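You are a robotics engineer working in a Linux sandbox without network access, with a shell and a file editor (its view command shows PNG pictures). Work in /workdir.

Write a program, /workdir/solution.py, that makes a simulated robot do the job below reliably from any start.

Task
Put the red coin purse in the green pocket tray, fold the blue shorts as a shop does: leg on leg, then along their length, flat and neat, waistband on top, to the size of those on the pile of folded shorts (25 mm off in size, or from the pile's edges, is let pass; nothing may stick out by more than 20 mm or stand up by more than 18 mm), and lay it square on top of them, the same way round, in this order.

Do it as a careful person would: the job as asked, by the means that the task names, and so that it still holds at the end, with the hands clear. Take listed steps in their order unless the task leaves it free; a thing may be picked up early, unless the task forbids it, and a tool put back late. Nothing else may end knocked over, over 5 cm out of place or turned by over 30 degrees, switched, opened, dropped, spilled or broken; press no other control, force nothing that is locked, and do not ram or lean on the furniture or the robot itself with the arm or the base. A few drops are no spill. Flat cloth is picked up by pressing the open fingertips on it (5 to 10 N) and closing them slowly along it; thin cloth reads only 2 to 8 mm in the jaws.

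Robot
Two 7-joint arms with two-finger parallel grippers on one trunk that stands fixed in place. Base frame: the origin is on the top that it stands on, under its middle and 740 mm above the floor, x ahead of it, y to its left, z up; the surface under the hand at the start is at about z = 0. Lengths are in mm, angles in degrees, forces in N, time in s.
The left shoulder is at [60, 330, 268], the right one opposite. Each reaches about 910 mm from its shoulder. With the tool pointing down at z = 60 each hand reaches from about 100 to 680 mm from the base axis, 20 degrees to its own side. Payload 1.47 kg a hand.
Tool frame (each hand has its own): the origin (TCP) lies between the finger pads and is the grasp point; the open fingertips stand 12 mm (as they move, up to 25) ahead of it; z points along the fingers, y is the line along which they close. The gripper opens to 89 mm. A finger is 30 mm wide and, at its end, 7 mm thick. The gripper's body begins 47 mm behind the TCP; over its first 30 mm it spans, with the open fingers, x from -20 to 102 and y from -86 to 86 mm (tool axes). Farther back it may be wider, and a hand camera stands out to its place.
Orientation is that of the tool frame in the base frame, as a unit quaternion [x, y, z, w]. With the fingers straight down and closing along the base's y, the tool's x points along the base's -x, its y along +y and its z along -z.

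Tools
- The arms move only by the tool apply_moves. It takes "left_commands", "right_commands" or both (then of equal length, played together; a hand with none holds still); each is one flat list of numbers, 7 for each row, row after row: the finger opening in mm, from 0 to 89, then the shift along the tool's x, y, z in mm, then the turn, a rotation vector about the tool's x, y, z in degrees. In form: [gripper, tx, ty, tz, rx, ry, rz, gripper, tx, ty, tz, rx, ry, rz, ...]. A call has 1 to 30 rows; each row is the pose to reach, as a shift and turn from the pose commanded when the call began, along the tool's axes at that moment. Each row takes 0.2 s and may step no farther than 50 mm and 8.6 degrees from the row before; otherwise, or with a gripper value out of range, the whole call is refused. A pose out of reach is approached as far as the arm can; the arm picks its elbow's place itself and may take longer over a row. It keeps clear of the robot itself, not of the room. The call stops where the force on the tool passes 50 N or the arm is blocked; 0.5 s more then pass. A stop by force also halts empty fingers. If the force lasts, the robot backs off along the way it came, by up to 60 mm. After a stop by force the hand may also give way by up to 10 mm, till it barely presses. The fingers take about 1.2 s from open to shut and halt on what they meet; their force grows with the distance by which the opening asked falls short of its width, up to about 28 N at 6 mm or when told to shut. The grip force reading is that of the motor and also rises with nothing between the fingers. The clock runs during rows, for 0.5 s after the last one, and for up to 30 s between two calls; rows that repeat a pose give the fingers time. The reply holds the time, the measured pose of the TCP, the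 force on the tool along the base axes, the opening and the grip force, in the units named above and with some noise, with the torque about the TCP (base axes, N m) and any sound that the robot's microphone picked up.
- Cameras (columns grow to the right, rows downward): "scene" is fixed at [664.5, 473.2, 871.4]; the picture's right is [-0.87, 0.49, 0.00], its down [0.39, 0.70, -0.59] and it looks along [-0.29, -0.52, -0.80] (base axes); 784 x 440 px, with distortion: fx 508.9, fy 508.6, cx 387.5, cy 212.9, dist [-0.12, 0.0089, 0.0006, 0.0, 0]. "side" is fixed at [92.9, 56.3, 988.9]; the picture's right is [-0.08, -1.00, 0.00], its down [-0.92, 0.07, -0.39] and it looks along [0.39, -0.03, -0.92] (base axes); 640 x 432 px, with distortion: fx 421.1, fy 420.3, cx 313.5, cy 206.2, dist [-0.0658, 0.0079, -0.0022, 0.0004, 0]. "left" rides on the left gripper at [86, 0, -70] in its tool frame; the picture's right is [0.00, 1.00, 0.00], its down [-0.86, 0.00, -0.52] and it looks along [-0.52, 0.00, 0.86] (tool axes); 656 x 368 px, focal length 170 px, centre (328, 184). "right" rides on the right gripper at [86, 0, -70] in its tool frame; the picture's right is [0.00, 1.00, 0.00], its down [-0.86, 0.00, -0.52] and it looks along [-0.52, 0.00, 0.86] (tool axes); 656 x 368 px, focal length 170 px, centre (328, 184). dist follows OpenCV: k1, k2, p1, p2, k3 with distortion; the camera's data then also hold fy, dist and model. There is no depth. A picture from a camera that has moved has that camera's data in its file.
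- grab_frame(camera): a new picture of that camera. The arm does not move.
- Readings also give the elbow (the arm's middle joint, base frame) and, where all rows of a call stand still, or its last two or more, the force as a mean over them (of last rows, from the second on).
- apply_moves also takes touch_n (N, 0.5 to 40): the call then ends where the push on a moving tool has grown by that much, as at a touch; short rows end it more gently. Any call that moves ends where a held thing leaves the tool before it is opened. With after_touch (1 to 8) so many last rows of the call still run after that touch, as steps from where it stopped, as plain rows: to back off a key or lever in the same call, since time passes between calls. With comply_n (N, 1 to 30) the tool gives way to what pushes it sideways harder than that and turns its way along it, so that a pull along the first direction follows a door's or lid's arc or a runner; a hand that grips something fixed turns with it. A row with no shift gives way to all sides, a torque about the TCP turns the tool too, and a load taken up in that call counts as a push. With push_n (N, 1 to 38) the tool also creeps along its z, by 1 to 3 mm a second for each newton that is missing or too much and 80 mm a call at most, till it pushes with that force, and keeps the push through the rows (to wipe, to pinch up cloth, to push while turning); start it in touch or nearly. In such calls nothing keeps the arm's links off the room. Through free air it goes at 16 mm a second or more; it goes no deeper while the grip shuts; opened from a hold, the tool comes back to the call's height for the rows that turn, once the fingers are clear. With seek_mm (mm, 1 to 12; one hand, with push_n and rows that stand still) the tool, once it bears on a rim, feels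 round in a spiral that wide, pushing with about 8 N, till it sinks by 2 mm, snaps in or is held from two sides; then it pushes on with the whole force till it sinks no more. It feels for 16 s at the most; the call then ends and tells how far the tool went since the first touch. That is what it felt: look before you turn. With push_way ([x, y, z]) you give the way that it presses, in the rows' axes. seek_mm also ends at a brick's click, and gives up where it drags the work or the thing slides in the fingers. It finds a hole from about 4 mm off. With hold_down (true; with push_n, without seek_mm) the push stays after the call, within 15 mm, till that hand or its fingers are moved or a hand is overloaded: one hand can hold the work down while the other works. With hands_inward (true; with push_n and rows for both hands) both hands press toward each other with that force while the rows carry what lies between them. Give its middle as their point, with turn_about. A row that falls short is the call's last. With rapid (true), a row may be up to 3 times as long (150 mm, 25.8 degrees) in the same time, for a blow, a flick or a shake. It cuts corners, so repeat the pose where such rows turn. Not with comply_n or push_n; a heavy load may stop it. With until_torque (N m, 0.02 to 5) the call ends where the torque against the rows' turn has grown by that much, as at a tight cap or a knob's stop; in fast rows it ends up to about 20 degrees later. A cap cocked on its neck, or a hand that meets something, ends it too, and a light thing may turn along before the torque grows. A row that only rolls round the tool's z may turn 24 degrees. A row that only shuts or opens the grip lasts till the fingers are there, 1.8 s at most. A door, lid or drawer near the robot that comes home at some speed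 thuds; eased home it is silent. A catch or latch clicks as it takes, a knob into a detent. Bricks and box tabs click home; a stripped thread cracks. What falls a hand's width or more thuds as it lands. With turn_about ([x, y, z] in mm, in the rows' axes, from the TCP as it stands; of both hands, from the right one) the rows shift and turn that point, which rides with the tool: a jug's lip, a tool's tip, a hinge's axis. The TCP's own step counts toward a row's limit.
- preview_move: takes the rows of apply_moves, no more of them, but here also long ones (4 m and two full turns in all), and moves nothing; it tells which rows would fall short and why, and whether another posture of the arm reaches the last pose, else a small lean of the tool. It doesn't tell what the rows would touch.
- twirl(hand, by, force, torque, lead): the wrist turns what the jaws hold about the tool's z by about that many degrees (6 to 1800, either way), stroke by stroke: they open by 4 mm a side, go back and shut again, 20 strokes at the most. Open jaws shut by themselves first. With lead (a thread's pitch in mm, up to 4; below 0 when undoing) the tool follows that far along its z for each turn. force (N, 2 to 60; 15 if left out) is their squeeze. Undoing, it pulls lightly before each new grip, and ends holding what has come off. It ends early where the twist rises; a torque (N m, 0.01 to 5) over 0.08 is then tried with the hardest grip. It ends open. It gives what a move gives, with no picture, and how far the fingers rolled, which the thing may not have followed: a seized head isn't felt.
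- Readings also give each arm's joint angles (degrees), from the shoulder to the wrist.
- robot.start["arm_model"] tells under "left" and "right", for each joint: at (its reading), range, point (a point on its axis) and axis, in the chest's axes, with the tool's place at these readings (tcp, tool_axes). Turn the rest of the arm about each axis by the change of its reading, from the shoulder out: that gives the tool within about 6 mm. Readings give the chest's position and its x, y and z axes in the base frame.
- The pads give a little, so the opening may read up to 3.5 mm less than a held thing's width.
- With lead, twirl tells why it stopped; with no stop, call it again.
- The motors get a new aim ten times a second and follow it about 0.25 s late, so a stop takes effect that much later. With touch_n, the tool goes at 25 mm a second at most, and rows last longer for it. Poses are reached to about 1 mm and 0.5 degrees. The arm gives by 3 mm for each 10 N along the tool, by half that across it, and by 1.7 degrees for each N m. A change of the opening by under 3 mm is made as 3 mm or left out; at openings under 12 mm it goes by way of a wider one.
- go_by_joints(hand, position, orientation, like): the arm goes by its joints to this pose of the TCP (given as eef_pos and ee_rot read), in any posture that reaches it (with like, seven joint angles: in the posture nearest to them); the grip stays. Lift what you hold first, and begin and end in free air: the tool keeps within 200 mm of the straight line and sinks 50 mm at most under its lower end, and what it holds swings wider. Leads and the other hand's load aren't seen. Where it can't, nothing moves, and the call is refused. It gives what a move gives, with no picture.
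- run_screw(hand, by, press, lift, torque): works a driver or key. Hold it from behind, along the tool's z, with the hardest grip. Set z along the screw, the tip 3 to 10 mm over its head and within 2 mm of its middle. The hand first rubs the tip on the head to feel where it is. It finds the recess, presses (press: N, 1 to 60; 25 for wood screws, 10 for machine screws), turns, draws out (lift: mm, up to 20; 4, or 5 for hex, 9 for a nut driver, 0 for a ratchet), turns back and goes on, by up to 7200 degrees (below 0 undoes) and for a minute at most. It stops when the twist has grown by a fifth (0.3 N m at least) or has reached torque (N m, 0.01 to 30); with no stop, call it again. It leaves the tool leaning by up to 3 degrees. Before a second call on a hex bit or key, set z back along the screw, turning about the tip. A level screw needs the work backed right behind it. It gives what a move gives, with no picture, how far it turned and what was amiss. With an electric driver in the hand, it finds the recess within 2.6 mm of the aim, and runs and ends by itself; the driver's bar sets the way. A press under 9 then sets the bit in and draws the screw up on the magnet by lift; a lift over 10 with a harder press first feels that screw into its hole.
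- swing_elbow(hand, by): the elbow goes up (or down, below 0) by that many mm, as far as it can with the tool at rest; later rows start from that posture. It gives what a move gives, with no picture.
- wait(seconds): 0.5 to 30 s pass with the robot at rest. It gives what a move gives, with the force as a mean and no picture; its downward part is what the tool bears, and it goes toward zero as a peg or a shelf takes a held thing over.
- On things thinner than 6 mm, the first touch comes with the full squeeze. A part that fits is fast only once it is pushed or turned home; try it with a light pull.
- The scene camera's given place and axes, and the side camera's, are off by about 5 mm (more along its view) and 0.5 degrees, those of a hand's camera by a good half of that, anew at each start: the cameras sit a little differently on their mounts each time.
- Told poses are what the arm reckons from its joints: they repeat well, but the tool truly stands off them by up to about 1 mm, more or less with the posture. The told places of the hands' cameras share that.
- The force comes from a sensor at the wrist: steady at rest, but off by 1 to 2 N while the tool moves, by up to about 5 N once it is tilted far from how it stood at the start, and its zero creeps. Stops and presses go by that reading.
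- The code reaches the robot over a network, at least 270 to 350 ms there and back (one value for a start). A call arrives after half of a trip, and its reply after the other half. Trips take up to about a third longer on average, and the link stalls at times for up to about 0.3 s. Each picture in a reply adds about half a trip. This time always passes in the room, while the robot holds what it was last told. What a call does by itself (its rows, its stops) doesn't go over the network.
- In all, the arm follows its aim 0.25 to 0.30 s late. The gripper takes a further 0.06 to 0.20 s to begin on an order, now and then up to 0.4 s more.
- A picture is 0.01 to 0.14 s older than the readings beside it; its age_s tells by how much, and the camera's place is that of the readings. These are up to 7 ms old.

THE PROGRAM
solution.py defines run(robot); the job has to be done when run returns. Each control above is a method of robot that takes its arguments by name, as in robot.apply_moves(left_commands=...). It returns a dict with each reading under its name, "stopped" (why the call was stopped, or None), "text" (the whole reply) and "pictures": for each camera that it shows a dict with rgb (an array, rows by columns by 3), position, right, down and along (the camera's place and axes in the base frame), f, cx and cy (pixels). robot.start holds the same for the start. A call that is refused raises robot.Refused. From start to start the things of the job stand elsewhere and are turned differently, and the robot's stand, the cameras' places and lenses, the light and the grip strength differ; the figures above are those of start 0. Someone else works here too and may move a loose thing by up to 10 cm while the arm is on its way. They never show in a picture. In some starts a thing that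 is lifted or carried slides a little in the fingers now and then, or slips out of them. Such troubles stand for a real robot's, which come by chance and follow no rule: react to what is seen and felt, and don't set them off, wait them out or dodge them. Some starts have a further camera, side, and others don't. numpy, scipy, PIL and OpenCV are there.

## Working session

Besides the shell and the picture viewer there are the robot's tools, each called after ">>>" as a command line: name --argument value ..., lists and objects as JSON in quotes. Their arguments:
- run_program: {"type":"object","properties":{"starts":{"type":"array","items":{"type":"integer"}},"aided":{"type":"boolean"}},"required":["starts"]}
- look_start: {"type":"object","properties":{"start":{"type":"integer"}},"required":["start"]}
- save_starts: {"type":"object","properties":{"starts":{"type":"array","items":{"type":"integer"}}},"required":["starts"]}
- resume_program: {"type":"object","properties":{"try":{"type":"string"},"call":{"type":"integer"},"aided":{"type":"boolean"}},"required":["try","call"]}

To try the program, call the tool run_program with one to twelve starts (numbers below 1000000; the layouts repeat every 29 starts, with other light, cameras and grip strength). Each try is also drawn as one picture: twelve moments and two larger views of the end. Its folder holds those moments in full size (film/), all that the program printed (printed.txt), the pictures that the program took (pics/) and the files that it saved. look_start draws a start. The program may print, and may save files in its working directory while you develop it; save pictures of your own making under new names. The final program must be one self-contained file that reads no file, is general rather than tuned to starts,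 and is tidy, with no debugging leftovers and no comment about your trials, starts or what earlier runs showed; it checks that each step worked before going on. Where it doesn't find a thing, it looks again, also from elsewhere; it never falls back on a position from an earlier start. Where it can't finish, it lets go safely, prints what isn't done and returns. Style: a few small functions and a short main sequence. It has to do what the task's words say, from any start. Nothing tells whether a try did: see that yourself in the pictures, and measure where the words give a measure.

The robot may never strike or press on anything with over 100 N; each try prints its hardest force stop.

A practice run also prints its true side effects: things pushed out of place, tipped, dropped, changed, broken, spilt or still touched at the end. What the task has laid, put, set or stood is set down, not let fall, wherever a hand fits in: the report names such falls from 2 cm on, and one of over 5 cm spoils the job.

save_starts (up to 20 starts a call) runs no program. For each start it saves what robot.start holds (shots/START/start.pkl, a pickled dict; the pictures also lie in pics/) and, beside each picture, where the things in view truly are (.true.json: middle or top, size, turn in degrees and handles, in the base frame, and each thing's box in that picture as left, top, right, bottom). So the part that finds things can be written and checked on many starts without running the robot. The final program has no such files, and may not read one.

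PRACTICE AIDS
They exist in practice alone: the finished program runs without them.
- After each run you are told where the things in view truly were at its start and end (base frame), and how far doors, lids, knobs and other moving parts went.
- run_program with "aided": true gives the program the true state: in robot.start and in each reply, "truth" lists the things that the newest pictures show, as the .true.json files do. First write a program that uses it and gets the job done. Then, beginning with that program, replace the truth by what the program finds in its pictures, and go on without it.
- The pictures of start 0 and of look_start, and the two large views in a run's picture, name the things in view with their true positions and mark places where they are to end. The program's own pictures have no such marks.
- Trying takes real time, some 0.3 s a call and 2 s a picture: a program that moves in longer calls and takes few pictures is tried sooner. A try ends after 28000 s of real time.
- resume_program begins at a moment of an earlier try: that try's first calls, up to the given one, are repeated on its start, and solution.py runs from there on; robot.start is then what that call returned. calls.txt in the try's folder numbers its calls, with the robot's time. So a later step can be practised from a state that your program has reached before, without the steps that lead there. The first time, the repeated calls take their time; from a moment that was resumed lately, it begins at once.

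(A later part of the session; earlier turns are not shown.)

View /workdir/dev/a.png

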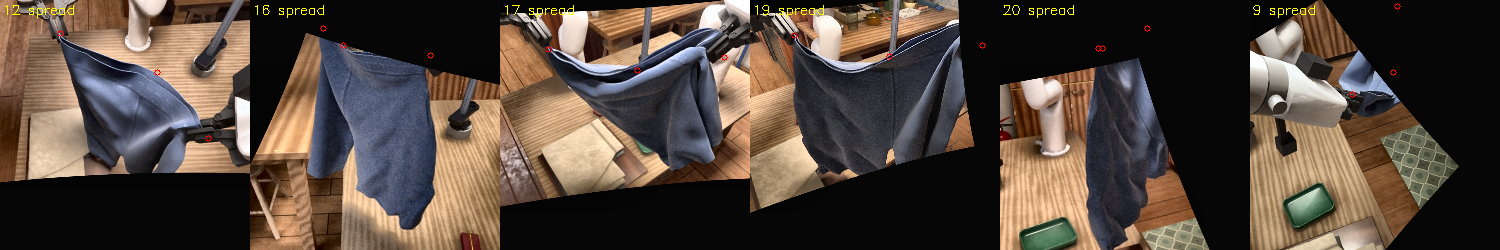

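```bash
cd /workdir/src; ls -la; cat mk; cat a_base.py
```

```text
total 100
drwxr-xr-x 3 agent agent  4096 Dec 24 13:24 .
drwxr-xr-x 8 agent agent  4096 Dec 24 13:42 ..
-rw-r--r-- 1 agent agent 15365 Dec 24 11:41 a_base.py
-rw-r--r-- 1 agent agent  5569 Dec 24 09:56 b_find.py
-rw-r--r-- 1 agent agent  5587 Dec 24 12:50 c_corner.py
-rw-r--r-- 1 agent agent  5320 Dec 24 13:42 d_hang.py
-rw-r--r-- 1 agent agent  5048 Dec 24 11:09 dbg.py
-rw-r--r-- 1 agent agent  4559 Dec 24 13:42 e_band.py
-rw-r--r-- 1 agent agent   440 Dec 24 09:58 ed.py
-rwxr-xr-x 1 agent agent   220 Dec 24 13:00 mk
drwxr-xr-x 2 agent agent  4096 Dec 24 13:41 old
-rw-r--r-- 1 agent agent  1418 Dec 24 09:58 x1.py
-rw-r--r-- 1 agent agent   792 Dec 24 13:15 x2.py
-rw-r--r-- 1 agent agent  1026 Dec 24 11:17 x3.py
-rw-r--r-- 1 agent agent  1747 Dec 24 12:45 x4.py
-rw-r--r-- 1 agent agent   888 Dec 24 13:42 x5.py
-rw-r--r-- 1 agent agent   415 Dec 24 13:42 xh.py
#!/bin/bash
# mk [experiment] : builds solution.py with the development logger
cd /workdir/src; cat [a-h]_*.py xh.py $1 dbg.py > ../solution.py; python3 -m py_compile ../solution.py && rm -rf ../__pycache__ ../dev/a.png
"""Puts the purse in the tray, folds the shorts as a shop does and lays them on the pile.

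Lengths are in mm, angles in degrees and places in the base frame.
"""
from collections import namedtuple
from itertools import product

import cv2
import numpy as np
from scipy import ndimage
from scipy.spatial.transform import Rotation

HANDS = ("left", "right")
OTHER = {"left": "right", "right": "left"}
SIDE = {"left": 1, "right": -1}
UP = np.array([0.0, 0.0, 1.0])
OPEN, SHUT = 89, 0
TIP = 24                                  # shut fingertips, ahead of the TCP
CAMERA = np.array([86.0, 0.0, -70.0])     # hand camera in the tool frame
CAMERA_LEAN = 31                          # angle between its view and the fingers

Pose = namedtuple("Pose", "at rot grip", defaults=(None, None, None))   # None: as before
Blob = namedtuple("Blob", "at size yaw outline whole")                  # yaw of the long side


class Trouble(Exception):
    """A step did not work."""


# ---------------------------------------------------------------- geometry

def vec(*xyz):
    return np.array(xyz, float)


def norm(v):
    return np.linalg.norm(v, axis=-1)


def flat(v):
    return v * [1, 1, 0]


def toward(yaw):
    return vec(np.cos(np.radians(yaw)), np.sin(np.radians(yaw)), 0)


def heading(v):
    return float(np.degrees(np.arctan2(v[1], v[0])))


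def wrap(angle, period=360):
    return (angle + period / 2) % period - period / 2


def spin(axis, angle):
    return Rotation.from_rotvec(np.asarray(axis, float) * angle, degrees=True)


def tool(yaw, tilt=0, roll=0):
    """Fingers leaning from straight down toward yaw; unrolled, the camera is ahead of them."""
    return spin(UP, yaw) * spin([0, 1, 0], -tilt) * spin([1, 0, 0], 180) * spin(UP, roll)


# ---------------------------------------------------------------- motion

class Arm:
    """Kinematics of one arm, for choosing poses and postures that it can reach."""

    def __init__(self, start, hand):
        model = {key: np.array(value) for key, value in start["arm_model"][hand].items()}
        self.zero, self.axes, self.tool_axes = model["at"], model["axis"], model["tool_axes"].T
        self.low, self.high = model["range"].T
        self.points = model["point"] + start["chest position"]
        self.tcp = model["tcp"] + start["chest position"]
        self.shoulder, self.side = self.points[0], SIDE[hand]

    def forward(self, angles):
        rot, shift = np.tile(np.eye(3), (len(angles), 1, 1)), np.zeros((len(angles), 3))
        joints, axes = [], []
        for point, axis, turn in zip(self.points, self.axes, (angles - self.zero).T):
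            joints.append(rot @ point + shift)
            axes.append(rot @ axis)
            rot = rot @ Rotation.from_rotvec(np.outer(turn, axis), degrees=True).as_matrix()
            shift = joints[-1] - rot @ point
        return rot @ self.tcp + shift, rot @ self.tool_axes, np.stack(joints, 1), np.stack(axes, 1)

    def solve(self, angles, at, rot):
        """Joint angles near the given ones for each pose, and how badly each one fits."""
        ease = vec(1, 1, 0.5, 1, 1, 1, 2)
        for _ in range(35):
            tcp, now, joints, axes = self.forward(angles)
            twist = Rotation.from_matrix(rot @ now.transpose(0, 2, 1)).as_rotvec()
            error = np.hstack([(at - tcp) / 300, twist])
            jac = np.dstack([np.cross(axes, tcp[:, None] - joints) / 300, axes]) * ease[:, None]
            pull = np.linalg.solve(jac.transpose(0, 2, 1) @ jac + 3e-3 * np.eye(6), error[..., None])
            step = ease * (jac @ pull)[..., 0]
            step /= np.maximum(1, 2.5 * np.abs(step).max(1, keepdims=True))
            angles = np.clip(angles + np.degrees(step), self.low, self.high)
        return angles, 5000 * np.maximum(norm(error) - 0.005, 0) + self.strain(angles, at, rot, joints)

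    def strain(self, angles, at, rot, joints):
        """A cost that grows near joint limits, the table, the arms' feet and the trunk."""
        elbow, wrist = joints[:, 3], joints[:, 5]
        parts = np.stack([elbow, (elbow + wrist) / 2, wrist, joints[:, 6],
                          at + rot @ vec(0, 0, -130), at + rot @ vec(50, 0, -90)], 1)
        cost = 2 * np.maximum(80 - parts[..., 2], 0).max(1)
        for foot, top, room in ((self.shoulder, 280, 150), (self.shoulder * [1, -1, 1], 600, 180),
                                (vec(0, 0, 0), 1000, 140)):
            gap = np.hypot(norm(flat(parts - foot)), np.maximum(parts[..., 2] - top, 0))
            cost += np.maximum(room - gap, 0).max(1)
        slack = np.minimum(angles - self.low, self.high - angles)
        cost += np.maximum(vec(15, 35, 15, 8, 25, 15, 20) - slack, 0).sum(1)
        return cost + 0.05 * np.abs(angles[:, 2] + 15 * self.side) + 0.02 * np.abs(angles[:, 4])

    def rate(self, ways):
        """For lists of poses, all equally long: the cost of each and its best first posture."""
        seeds = []
        for way in ways:
            bearing = self.axes[0, 2] * heading(way[0].at - way[0].rot.apply([0, 0, 250]) - self.shoulder)
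            seeds += [[bearing - 0.6 * upper, -30, upper, 120, fore, 60, 0]
                      for upper in (-45, 0, 45) for fore in (-70, 0, 70)]
        angles, worst, first = np.array(seeds), 0, None
        for poses in zip(*ways):
            angles, cost = self.solve(angles, np.repeat([p.at for p in poses], 9, 0),
                                      np.repeat([p.rot.as_matrix() for p in poses], 9, 0))
            worst, first = np.maximum(worst, cost), angles if first is None else first
        best = worst.reshape(-1, 9).argmin(1) + 9 * np.arange(len(ways))
        return worst[best], first[best]


def between(a, b, share):
    turn = Rotation.from_rotvec((a.rot.inv() * b.rot).as_rotvec() * share)
    return Pose(a.at + share * (b.at - a.at), a.rot * turn, a.grip + share * (b.grip - a.grip))


def smoothed(path, rows):
    """The path as a running mean, which keeps hanging cloth from swinging."""
    padded = path[:1] * (rows - 1) + path + path[-1:] * (rows - 1)
    spans = [padded[i:i + rows] for i in range(len(path) + rows - 1)]
    return [Pose(np.mean([p.at for p in span], 0), Rotation.concatenate([p.rot for p in span]).mean(),
                 span[-1].grip) for span in spans]


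class Rig:
    """The robot, moved by poses in the base frame."""

    def __init__(self, robot):
        self.robot, self.state = robot, robot.start
        self.arms = {hand: Arm(robot.start, hand) for hand in HANDS}
        self.grips = dict.fromkeys(HANDS, OPEN)

    def pose(self, hand):
        return Pose(vec(*self.state[hand + "_eef_pos"]), Rotation.from_quat(self.state[hand + "_ee_rot"]),
                    self.grips[hand])

    def fingertips(self, hand):
        return self.pose(hand).at + self.pose(hand).rot.apply(TIP * UP)

    def opening(self, hand):
        return self.state[hand + "_opening"]

    def distance(self, hand, place):
        return norm(flat(place - self.arms[hand].shoulder))

    def bearing(self, hand, place):
        return heading(place - self.arms[hand].shoulder)

    def picture(self, camera):
        picture = self.robot.grab_frame(camera=camera)["pictures"][camera]
        return View(picture, self.opening(camera) if camera in HANDS else None)

    def wait(self, seconds):
        self.state = self.robot.wait(seconds=seconds)

    def paths(self, stages, step):
        """Rows for each hand, such that the hands reach each stage together."""
        paths = {hand: [self.pose(hand)] for hand in stages[0]}
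        for stage in stages:
            legs = [(path, path[-1], Pose(*(old if new is None else new for old, new in zip(path[-1], stage[hand]))))
                    for hand, path in paths.items()]
            rows = 1 + int(max(max(norm(b.at - a.at) / step, np.degrees((a.rot.inv() * b.rot).magnitude()) / 8)
                               for _, a, b in legs))
            for path, a, b in legs:
                path += [between(a, b, (row + 1) / rows) for row in range(rows)]
        return paths

    def move_both(self, stages, step=45, calm=1, **feel):
        """Goes through stages, each with a pose for each hand; tells whether a touch ended the move."""
        paths = {hand: smoothed(path, calm)[1:] for hand, path in self.paths(stages, step).items()}
        while any(paths.values()):
            commands, aims = {}, {}
            for hand, path in paths.items():
                here, part, paths[hand] = self.pose(hand), path[:30], path[30:]
                rows = [[np.clip(p.grip, SHUT, OPEN), *here.rot.inv().apply(p.at - here.at),
                         *(here.rot.inv() * p.rot).as_rotvec(degrees=True)] for p in part]
                commands[hand + "_commands"] = np.round(rows, 3).ravel().tolist()
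                aims[hand], self.grips[hand] = part[-1].at, part[-1].grip
            self.state = self.robot.apply_moves(**commands, **feel)
            stop = self.state["stopped"]
            if stop and "touch_n" in feel and "force" in stop:
                return True
            if stop or ("push_n" not in feel and max(norm(self.pose(h).at - aims[h]) for h in aims) > 20):
                raise Trouble(stop or "a hand could not reach its place")
        return False

    def move(self, hand, *poses, **how):
        return self.move_both([{hand: pose} for pose in poses], **how)

    def travel(self, hand, ways, costs=0, detour=True):
        """Goes by the joints to the start of the easiest of these ways, and returns that way."""
        strain, postures = self.arms[hand].rate(ways)
        for i in [i for i in np.argsort(strain + costs) if strain[i] < 70][:6]:
            first = ways[i][0]
            try:
                self.state = self.robot.go_by_joints(hand=hand, position=first.at.tolist(),
                                                     orientation=first.rot.as_quat().tolist(),
                                                     like=postures[i].tolist())
            except self.robot.Refused:
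                continue
            if norm(self.pose(hand).at - first.at) < 10:
                return ways[i]
        if not detour:
            raise Trouble(f"the {hand} arm found no way")
        self.park(hand)
        return self.travel(hand, ways, costs, False)

    def around(self, hand, bearing, distance, height):
        return flat(self.arms[hand].shoulder) + distance * toward(bearing) + height * UP

    def park(self, hand, yaw=10):
        at = self.around(hand, yaw * SIDE[hand], 330, 430)
        if norm(self.pose(hand).at - at) > 20:
            self.travel(hand, [[Pose(at, tool(yaw * SIDE[hand], tilt))] for tilt in (35, 20)], [0, 20], False)

    def look(self, hand, place, height):
        """A picture from the hand's camera, taken as squarely above the place as it can be."""
        ways, costs, bearing = [], [], self.bearing(hand, place)
        for turn in (0, -45, 45, -90, 90):
            for back in (-80, 0, 80, 180):
                rot = tool(bearing + turn, CAMERA_LEAN - 8 + np.degrees(np.arctan2(back, height)))
                ways.append([Pose(place - back * toward(bearing + turn) + height * UP - rot.apply(CAMERA), rot)])
                costs.append(abs(turn) / 15 + abs(back) / 8)
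        self.travel(hand, ways, costs)
        return self.picture(hand)


# ---------------------------------------------------------------- seeing

class View:
    """A picture with its camera's data. Colours are logarithms of red and blue over green."""

    def __init__(self, picture, opening=None):
        self.rgb, self.at = picture["rgb"], vec(*picture["position"])
        self.axes = np.array([picture[name] for name in ("right", "down", "along")], float)
        self.focal = vec(picture["f"], picture.get("fy", picture["f"]))
        self.centre = vec(picture["cx"], picture["cy"])
        self.bend = (0, 0) if picture.get("dist") is None else picture["dist"][:2]
        red, self.light, blue = cv2.split(np.log(cv2.GaussianBlur(self.rgb.astype(np.float32), (0, 0), 0.8) + 6))
        self.red, self.blue = red - self.light, blue - self.light
        self.sight = np.ones_like(red)
        if opening is not None:
            self.hide_gripper(opening / 2)

    def hide_gripper(self, gap):
        tip, rot = TIP - 11 * (2 * gap / OPEN) ** 2, spin([0, 1, 0], CAMERA_LEAN)
        finger = [(x, y, z) for x in (-17, 17) for y, z in ((gap - 1, tip), (gap + 9, tip), (gap + 18, -22),
                                                            (gap + 26, -45), (gap - 3, -45))]
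        for side in (-1, 1):
            up, right, along = rot.apply(np.multiply(finger, [1, side, 1]) - CAMERA).T
            shadow = self.centre + self.focal * np.column_stack([right, -up]) / along[:, None]
            cv2.fillConvexPoly(self.sight, cv2.convexHull(shadow.astype(np.int32)), 0)
        self.sight[int(0.88 * len(self.sight)):] = 0

    def pixels(self, points):
        seen = (points - self.at) @ self.axes.T
        xy = seen[..., :2] / np.maximum(seen[..., 2:], 1e-3)
        square = np.minimum((xy ** 2).sum(-1, keepdims=True), 1.6)
        return self.centre + self.focal * xy * (1 + square * (self.bend[0] + square * self.bend[1]))

    def sample(self, layer, points, outside=-1):
        where = np.clip(self.pixels(points), -9, 9999).astype(np.float32)
        return cv2.remap(layer, where, None, cv2.INTER_LINEAR, borderValue=outside)

    def match(self, colour):
        """Above zero where the picture shows this colour."""
        if colour == "red":
            return np.minimum(self.red + self.blue - 0.28, self.red - 0.35)
        if colour == "green":
            return np.minimum(-0.25 - self.red - self.blue, -self.red)
        if colour == "beige":
            return np.minimum(0.13 - np.abs(self.red - self.blue - 0.34), self.light - 4.3)
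        return np.minimum(self.blue - 0.06, 0.1 - self.red)


def grid(middle, reach, cell, first=(1, 0, 0), second=(0, 1, 0)):
    """Points of a square patch of a plane, rows along the first axis."""
    steps = np.arange(-reach, reach + cell / 2, cell)
    return middle + steps[:, None, None] * vec(*first) + steps[None, :, None] * vec(*second)


def outlines(mask, points, bridge=3):
    """Outlines of the patches in a mask over a grid, as points in space, largest first."""
    mask = cv2.morphologyEx(mask.astype(np.uint8), cv2.MORPH_CLOSE,
                            cv2.getStructuringElement(cv2.MORPH_ELLIPSE, (bridge, bridge)))
    found = cv2.findContours(mask, cv2.RETR_EXTERNAL, cv2.CHAIN_APPROX_NONE)[0]
    return [points[c[:, 0, 1], c[:, 0, 0]] for c in sorted(found, key=cv2.contourArea, reverse=True) if len(c) > 12]


def blobs(view, colour, points):
    """Patches of one colour on a level grid, each with its smallest rectangle."""
    cell, found = norm(points[0, 1] - points[0, 0]), []
    shown = (view.sample(view.match(colour), points) > 0) & (view.sample(view.sight, points) > 0.5)
    inner = ndimage.minimum_filter(view.sight, 9, mode="constant")
    for outline in outlines(shown, points, 2 * int(6 / cell) + 1):
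        (x, y), size, yaw = cv2.minAreaRect(outline[:, :2].astype(np.float32))
        whole = view.sample(inner, outline[None]).min() > 0.5
        found.append(Blob(vec(x, y, outline[0, 2]), vec(max(size), min(size)), yaw + 90 * (size[0] < size[1]),
                          outline, whole))
    return found
```

```bash
cd /workdir/src; cat b_find.py
```

```text
Thing = namedtuple("Thing", "name colour height least most")   # bounds of length and width
PURSE = Thing("purse", "red", 17, (60, 32), (125, 85))
TRAY = Thing("tray", "green", 19, (110, 80), (200, 160))
HEAP = Thing("shorts", "blue", 30, (150, 100), (800, 700))
PILE = Thing("pile", "beige", 38, (240, 200), (420, 380))


def sightings(view, thing, points):
    return [b for b in blobs(view, thing.colour, points) if (b.size > thing.least).all() and (b.size < thing.most).all()]


def locate(views, thing):
    """The rough place on which most views agree, or None."""
    table, best, place = grid(vec(350, 0, thing.height), 900, 4), 0.5, None
    for view in views:
        for blob in sightings(view, thing, table):
            patch = grid(blob.at, blob.size[1] / 4, 4)
            votes = sum(((v.sample(v.sight, patch) > 0.5) * ((v.sample(v.match(thing.colour), patch) > 0) - 0.3)).mean()
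                        for v in views) + 0.2 * blob.whole
            if votes > best and blob.at[0] > -50:
                best, place = votes, blob.at
    return place


def search(rig, thing):
    """Looks over the table from the parked hands, turning them further each time."""
    for yaw in (10, 45, -15):
        for hand in HANDS:
            rig.park(hand, yaw)
        place = locate([rig.picture(camera) for camera in rig.robot.start["pictures"]], thing)
        if place is not None:
            return place
    raise Trouble(f"the {thing.name} could not be found")


def measure(view, thing, near):
    """The thing as this view shows it near the given place, or None."""
    found = sightings(view, thing, grid(flat(near) + thing.height * UP, 300, 1))
    return min(found, key=lambda blob: norm(blob.at - near), default=None)


def inspect(rig, hand, thing, near, height):
    """Measures the thing from right above it; returns the measure and the view."""
    for _ in range(4):
        view = rig.look(hand, near, height)
        blob = measure(view, thing, near)
        if blob and blob.whole and norm(flat(blob.at - near)) < 0.25 * height:
            return blob, view
        near, height = blob.at if blob else search(rig, thing), height + 30
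    raise Trouble(f"the {thing.name} could not be measured")


# ---------------------------------------------------------------- purse

def grip_ways(rig, hand, purse, tray):
    """Ways over purse and tray that close across the purse and lay it along the tray."""
    ways, costs = [], []
    for yaw in (purse.yaw, purse.yaw + 180):
        for end in tray.yaw + np.arange(0, 360, 90):
            if abs(wrap(end - yaw)) < 100:
                ways.append([Pose(flat(purse.at) + 130 * UP, tool(yaw)), Pose(flat(purse.at) + 26 * UP, tool(yaw)),
                             Pose(flat(tray.at) + 130 * UP, tool(end)), Pose(flat(tray.at) + 26 * UP, tool(end))])
                costs.append(abs(wrap(end - yaw)) / 30 + abs(wrap(end - tray.yaw, 180)) / 15)
    return ways, costs


def pick_purse(rig, hand, purse, tray):
    """Takes the purse, following it if it has moved; returns the way on to the tray."""
    for _ in range(4):
        way = rig.travel(hand, *grip_ways(rig, hand, purse, tray))
        seen = measure(rig.picture(hand), PURSE, purse.at)
        if seen and seen.whole and norm(seen.at - purse.at) < 10 and abs(wrap(seen.yaw - purse.yaw, 180)) < 10:
            rig.move(hand, Pose(way[1].at + 25 * UP, grip=80))
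            if not rig.move(hand, way[1], step=5, touch_n=6):
                rig.move(hand, Pose(grip=SHUT))
                if 0.7 * purse.size[1] < rig.opening(hand) < 1.2 * purse.size[1]:
                    return way
            rig.move(hand, Pose(grip=OPEN), way[0])
        purse = inspect(rig, hand, PURSE, seen.at if seen else purse.at, 260)[0]
    raise Trouble("the purse could not be taken")


def lies_in(purse, tray):
    off = spin(UP, -tray.yaw).apply(purse.outline - tray.at)
    return (np.abs(off[:, :2]) < tray.size / 2 - 3).all()


def stow_purse(rig, purse_at, tray_at):
    """Puts the purse in the tray and looks that it lies there; returns the tray."""
    hand = min(HANDS, key=lambda h: sum(abs(rig.distance(h, at) - 430) ** 3 for at in (purse_at, tray_at)))
    rig.park(OTHER[hand])
    for _ in range(5):
        tray, view = inspect(rig, hand, TRAY, tray_at, 280)
        purse = measure(view, PURSE, tray.at)
        if purse and lies_in(purse, tray):
            return tray
        try:
            purse = inspect(rig, hand, PURSE, purse.at if purse else purse_at, 260)[0]
            way = pick_purse(rig, hand, purse, tray)
            rig.move(hand, way[0], Pose(way[2].at + 50 * UP, way[2].rot), step=35)
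            tray = measure(rig.picture(hand), TRAY, tray.at) or tray
            rig.move(hand, Pose(flat(tray.at) + 130 * UP), Pose(flat(tray.at) + 50 * UP))
            rig.move(hand, Pose(flat(tray.at) + 20 * UP), step=4, touch_n=3)
            rig.move(hand, Pose(grip=rig.opening(hand) + 16))
        except Trouble as trouble:
            print("Trying the purse again:", trouble)
            set_down(rig, hand)
        rig.move(hand, Pose(flat(rig.pose(hand).at) + 110 * UP), Pose(flat(rig.pose(hand).at) + 170 * UP, grip=OPEN))
        tray_at = tray.at
    raise Trouble("the purse is not in the tray")


def set_down(rig, hand):
    """Lowers what the hand still holds till it touches, and lets go."""
    if rig.grips[hand] == SHUT and rig.opening(hand) > 1.5:
        rig.move(hand, Pose(flat(rig.pose(hand).at) + 26 * UP), step=5, touch_n=4)
    rig.move(hand, Pose(grip=min(OPEN, rig.opening(hand) + 20)))
```

```bash
cd /workdir/src; cat c_corner.py d_hang.py
```

```text
# ---------------------------------------------------------------- finding the waist

Corner = namedtuple("Corner", "at before after flaw")   # its two edges as unit vectors


def edge(points):
    """Middle, direction and waviness of the line through these points."""
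    middle = points.mean(0)
    _, spread, axes = np.linalg.svd(points - middle, full_matrices=False)
    return middle, axes[0] * np.sign(axes[0] @ (points[-1] - points[0])), spread[1] / np.sqrt(len(points))


def meeting(lines):
    """The point nearest to lines given as point and direction, and its distance from each."""
    across = [np.eye(3) - np.outer(way, way) / (way @ way) for _, way in lines]
    at = np.linalg.lstsq(sum(across), sum(m @ p for m, (p, _) in zip(across, lines)), rcond=None)[0]
    return at, np.array([norm(m @ (at - p)) for m, (p, _) in zip(across, lines)])


def corners(outline, arm):
    """Corners that jut from an outline; flaw is least for sharp square ones with straight edges."""
    outline = ndimage.gaussian_filter1d(outline, 1.5, axis=0, mode="wrap")
    run = np.cumsum(norm(outline - np.roll(outline, 1, 0)))
    line = np.stack([np.interp(np.arange(run[-1]), run, c, period=run[-1]) for c in outline.T], 1)
    inside = np.cross(line - line[0], np.roll(line, -1, 0) - line[0]).sum(0)
    into, out = line - np.roll(line, arm // 2, 0), np.roll(line, -(arm // 2), 0) - line
    bend = np.degrees(np.arctan2(np.cross(into, out) @ inside / (norm(inside) + 1e-9), (into * out).sum(1)))
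    found = []
    for i in np.flatnonzero((bend > 35) & (bend == ndimage.maximum_filter1d(bend, arm, mode="wrap"))):
        a, b = (edge(line[(i + way * np.arange(4, arm)) % len(line)]) for way in (-1, 1))
        blunt = norm(meeting([a[:2], b[:2]])[0] - line[i])
        angle = np.degrees(np.arccos(np.clip(a[1] @ b[1], -1, 1)))
        found.append(Corner(line[i], a[1], b[1], blunt + 2 * (a[2] + b[2]) + abs(angle - 92) / 8))
    return sorted(found, key=lambda corner: corner.flaw)


def lying_corners(view, near):
    points = grid(flat(near) + 10 * UP, 400, 1)
    shown = (view.sample(view.match("blue"), points) > 0) & (view.sample(view.sight, points) > 0.5)
    inner = ndimage.minimum_filter(view.sight, 15, mode="constant")
    return [corner for outline in outlines(shown, points)[:1] for corner in corners(outline, 28)
            if view.sample(inner, corner.at[None, None])[0, 0] > 0.5]


def free_run(view, corner, along, across):
    """How far the edge 'along' of a lying corner runs before other cloth crosses it."""
    beside = corner + np.arange(120)[:, None, None] * along - np.arange(6, 14)[:, None] * across
    return np.append((view.sample(view.match("blue"), beside) > 0).mean(1) > 0.5, True).argmax()


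def pinch_pose(place, rot):
    """The pose in which the lowest part of the fingertips meets this place."""
    return Pose(place - rot.apply([-15 * np.clip(5 * rot.apply([1, 0, 0])[2], -1, 1), 0, TIP]), rot)


def pinch(rig, hand):
    """Presses the open fingertips on the cloth just below them and closes them along it."""
    rig.move(hand, Pose(rig.pose(hand).at - 30 * UP), step=5, touch_n=4)
    rig.move(hand, Pose(), Pose(grip=rig.grips[hand] / 2), Pose(grip=SHUT), push_n=7)


def holds(rig, hand, layers=1):
    return rig.grips[hand] == SHUT and rig.opening(hand) > 1.15 * layers


def stroke_ways(corner, seam, band, gap):
    """Ways on which one fingertip strokes inward over a corner, so that its side seam rolls out to the edge."""
    inward = np.cross(seam, UP) * np.sign(np.cross(seam, UP) @ band)
    ways, costs = [], []
    for turn, tilt in product((0, 22, -22), (44, 30, 15, 0, -15, -28)):
        rot = tool(heading(seam) + turn, tilt, 180 * (tilt < 0))
        finger = rot.apply([0, gap / 2, 0])
        place = flat(corner) + 11 * seam - finger * np.sign(finger @ inward)
        ways.append([pinch_pose(place + reach * inward + height * UP, rot)
                     for reach, height in ((-14, 110), (-14, 13), (10, 13), (46, 10))])
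        costs.append(abs(turn) / 2 + (44 - tilt) / 5)
    return ways, costs


def pick_corner(rig, hand, corner, seam, band, gap=44):
    """Pinches up a waist corner by its side seam, if it still lies there."""
    above, *stroke = rig.travel(hand, *stroke_ways(corner, seam, band, gap))
    if not any(norm(c.at - corner) < 15 for c in lying_corners(rig.picture(hand), corner)):
        return False
    rig.move(hand, Pose(stroke[0].at + 35 * UP, grip=gap), Pose(), Pose())
    rig.move(hand, stroke[0], Pose(), *stroke[1:], step=5)
    pinch(rig, hand)
    rig.move(hand, Pose(stroke[-1].at + 110 * UP), calm=3)
    return holds(rig, hand)


def lift_shorts(rig, heap_at):
    """Takes the shorts from their heap by a waist corner; returns the hand and which way round it holds them."""
    hand = min(HANDS, key=lambda h: rig.distance(h, heap_at) + 100 * SIDE[h])
    rig.park(OTHER[hand])
    for _ in range(3):
        heap, view = inspect(rig, hand, HEAP, heap_at, 380)
        heap_at, rough = heap.at, lying_corners(view, heap.at)[0]
        view = rig.look(hand, rough.at, 270)
        corner = min(lying_corners(view, rough.at), key=lambda c: c.flaw + norm(c.at - rough.at) / 20)
        band, seam = min((corner.before, corner.after), (corner.after, corner.before),
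                         key=lambda edges: free_run(view, corner.at, *edges))
        if norm(corner.at - rough.at) < 25 and pick_corner(rig, hand, corner.at, seam, band):
            return hand, np.sign(rig.pose(hand).rot.apply([1, 0, 0]) @ seam)
    raise Trouble("no corner of the shorts could be taken")


# ---------------------------------------------------------------- hanging cloth

SPOT = vec(230, 0, 0)      # bare table between the arms
DROP = 360                 # from a hand that holds one end of the waistband down to its other end


def hang_pose(hand, sense, turn=0):
    """Holds the shorts up in front, turned so far from where the waistband juts toward the other arm."""
    side = SIDE[hand]
    yaw = np.clip(turn / 2, -38, 38)
    return Pose(vec(480, 85 * side, 725), tool(yaw - 28 * side, 55, yaw - turn - 90 * side * sense))


def hang(rig, hand, sense):
    """Lifts the shorts clear of the table, then turns them and brings them to the front."""
    here, side = rig.pose(hand), SIDE[hand]
    bearing, distance = rig.bearing(hand, here.at), max(330, rig.distance(hand, here.at))
    roll = np.clip(wrap(bearing - heading(here.rot.apply([0, 1, 0])) - 90), -150, 150)
    rig.move(hand, Pose(rig.around(hand, bearing, min(distance, 560), 450)), calm=4)
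    tops = [[Pose(rig.around(hand, bearing, min(distance, 460) + out, height), tool(bearing, 55, roll))]
            for out, height in ((0, 725), (-30, 700), (20, 660), (-30, 600))]
    top = rig.travel(hand, tops, [0, 5, 10, 15], False)[0].at
    steps = np.linspace([*top[:2], 725, bearing, roll], [*hang_pose(hand, sense).at, -28 * side, -90 * side * sense], 6)
    rig.move(hand, *[Pose(step[:3], tool(step[3], 55, step[4])) for step in steps], calm=16)


def hanging_tips(view, top, drop):
    """Sight lines to corners that jut from hanging cloth, about so far below its top."""
    points = grid(top - drop * UP, 260, 1, UP, toward(heading(top - view.at) + 90))
    shown = (view.sample(view.match("blue"), points) > 0) & (view.sample(view.sight, points) > 0.5)
    inner, lines = ndimage.minimum_filter(view.sight, 9, mode="constant"), []
    for outline in outlines(shown, points)[:1]:
        for corner in corners(outline, 30):
            rise = (top - corner.at) / norm(top - corner.at)
            if (abs(top[2] - corner.at[2] - drop) < 70 and max(corner.before @ rise, corner.after @ rise) > 0.85
                    and view.sample(inner, corner.at[None, None])[0, 0] > 0.5):
                lines.append((view.at, corner.at - view.at))
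    return lines


def side_view(hand, place, aside):
    """A pose from which the hand's camera sees the place at this angle off straight ahead."""
    rot = tool(-SIDE[hand] * (20 + 0.6 * aside), 88)
    return Pose(place - 275 * toward(-SIDE[hand] * aside) + 100 * UP - rot.apply(CAMERA), rot, OPEN)


def find_tip(rig, hand, drop):
    """Where the free end of the hanging waistband is, seen from several sides; or None."""
    top, sights = rig.fingertips(OTHER[hand]), []
    asides = range(138, 60, -18)
    for aside in asides if -SIDE[hand] * heading(top - rig.pose(hand).at) > 100 else reversed(asides):
        rig.move(hand, side_view(hand, top - drop * UP, aside))
        sights.append(hanging_tips(rig.picture(hand), top, drop) + [None])
    best, tip = 0, None
    for choice in product(*sights):
        lines = [line for line in choice if line]
        if len(lines) > 1:
            at, misses = meeting(lines)
            doubt = misses.max() + abs(top[2] - at[2] - drop) / 4 - 11 * len(lines)
            if doubt < best and norm(flat(top - at)) < 170:
                across = toward(heading(top - at) + 90)     # the outlines show the far side of the band's loop
                best, tip = doubt, at + 12 * across * np.sign(sum(eye - at for eye, _ in lines) @ across)
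    return tip


def present_tip(rig, hand, sense):
    """Turns the hanging shorts till this hand can meet the waistband's free end head on."""
    holder, side, turn = OTHER[hand], SIDE[hand], 0
    for guess in (60, 120, -60, 180, 0, 90, 0):
        rig.wait(5)
        tip = find_tip(rig, hand, DROP)
        if tip is not None:
            yaw = heading(rig.fingertips(holder) - tip)
            log("est",yaw,spin(UP,-yaw).apply(cloth()[2]-tip))
            if 35 < -side * yaw < 80:
                return tip, yaw
            guess = turn + 0.85 * wrap(-58 * side - yaw)
        goal = side * sense * np.clip(85 + wrap(side * sense * guess - 85), -62, 235)
        log('TURN',tip is not None and yaw,goal)
        rig.move(holder, *[hang_pose(holder, sense, t) for t in np.linspace(turn, goal, 4)], calm=16)
        turn = goal
    raise Trouble("the waistband's free end was not seen")


def enclose(rig, hand, place, rot):
    """Slides the open fingers over the edge of the hanging cloth."""
    way = toward(heading(rot.apply(UP)))
    rig.move(hand, Pose(place - 80 * way, rot, OPEN), Pose(place), step=30)


def take_free_corner(rig, hand, sense):
    """Takes the other end of the waistband of the shorts that hang by one corner."""
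    for _ in range(3):
        tip, yaw = present_tip(rig, hand, sense)
        rot = tool(yaw, 65)
        rig.move(hand, Pose(tip - 140 * toward((yaw + heading(tip - rig.pose(hand).at)) / 2)))
        rig.move(hand, Pose(tip - 80 * toward(yaw), rot))
        enclose(rig, hand, tip + 16 * toward(yaw) + 14 * UP, rot)
        rig.move(hand, Pose(grip=SHUT))
        if holds(rig, hand):
            return
        rig.move(hand, Pose(grip=OPEN), Pose(tip - 80 * toward(yaw)))
    raise Trouble("the second corner of the waistband could not be taken")
```

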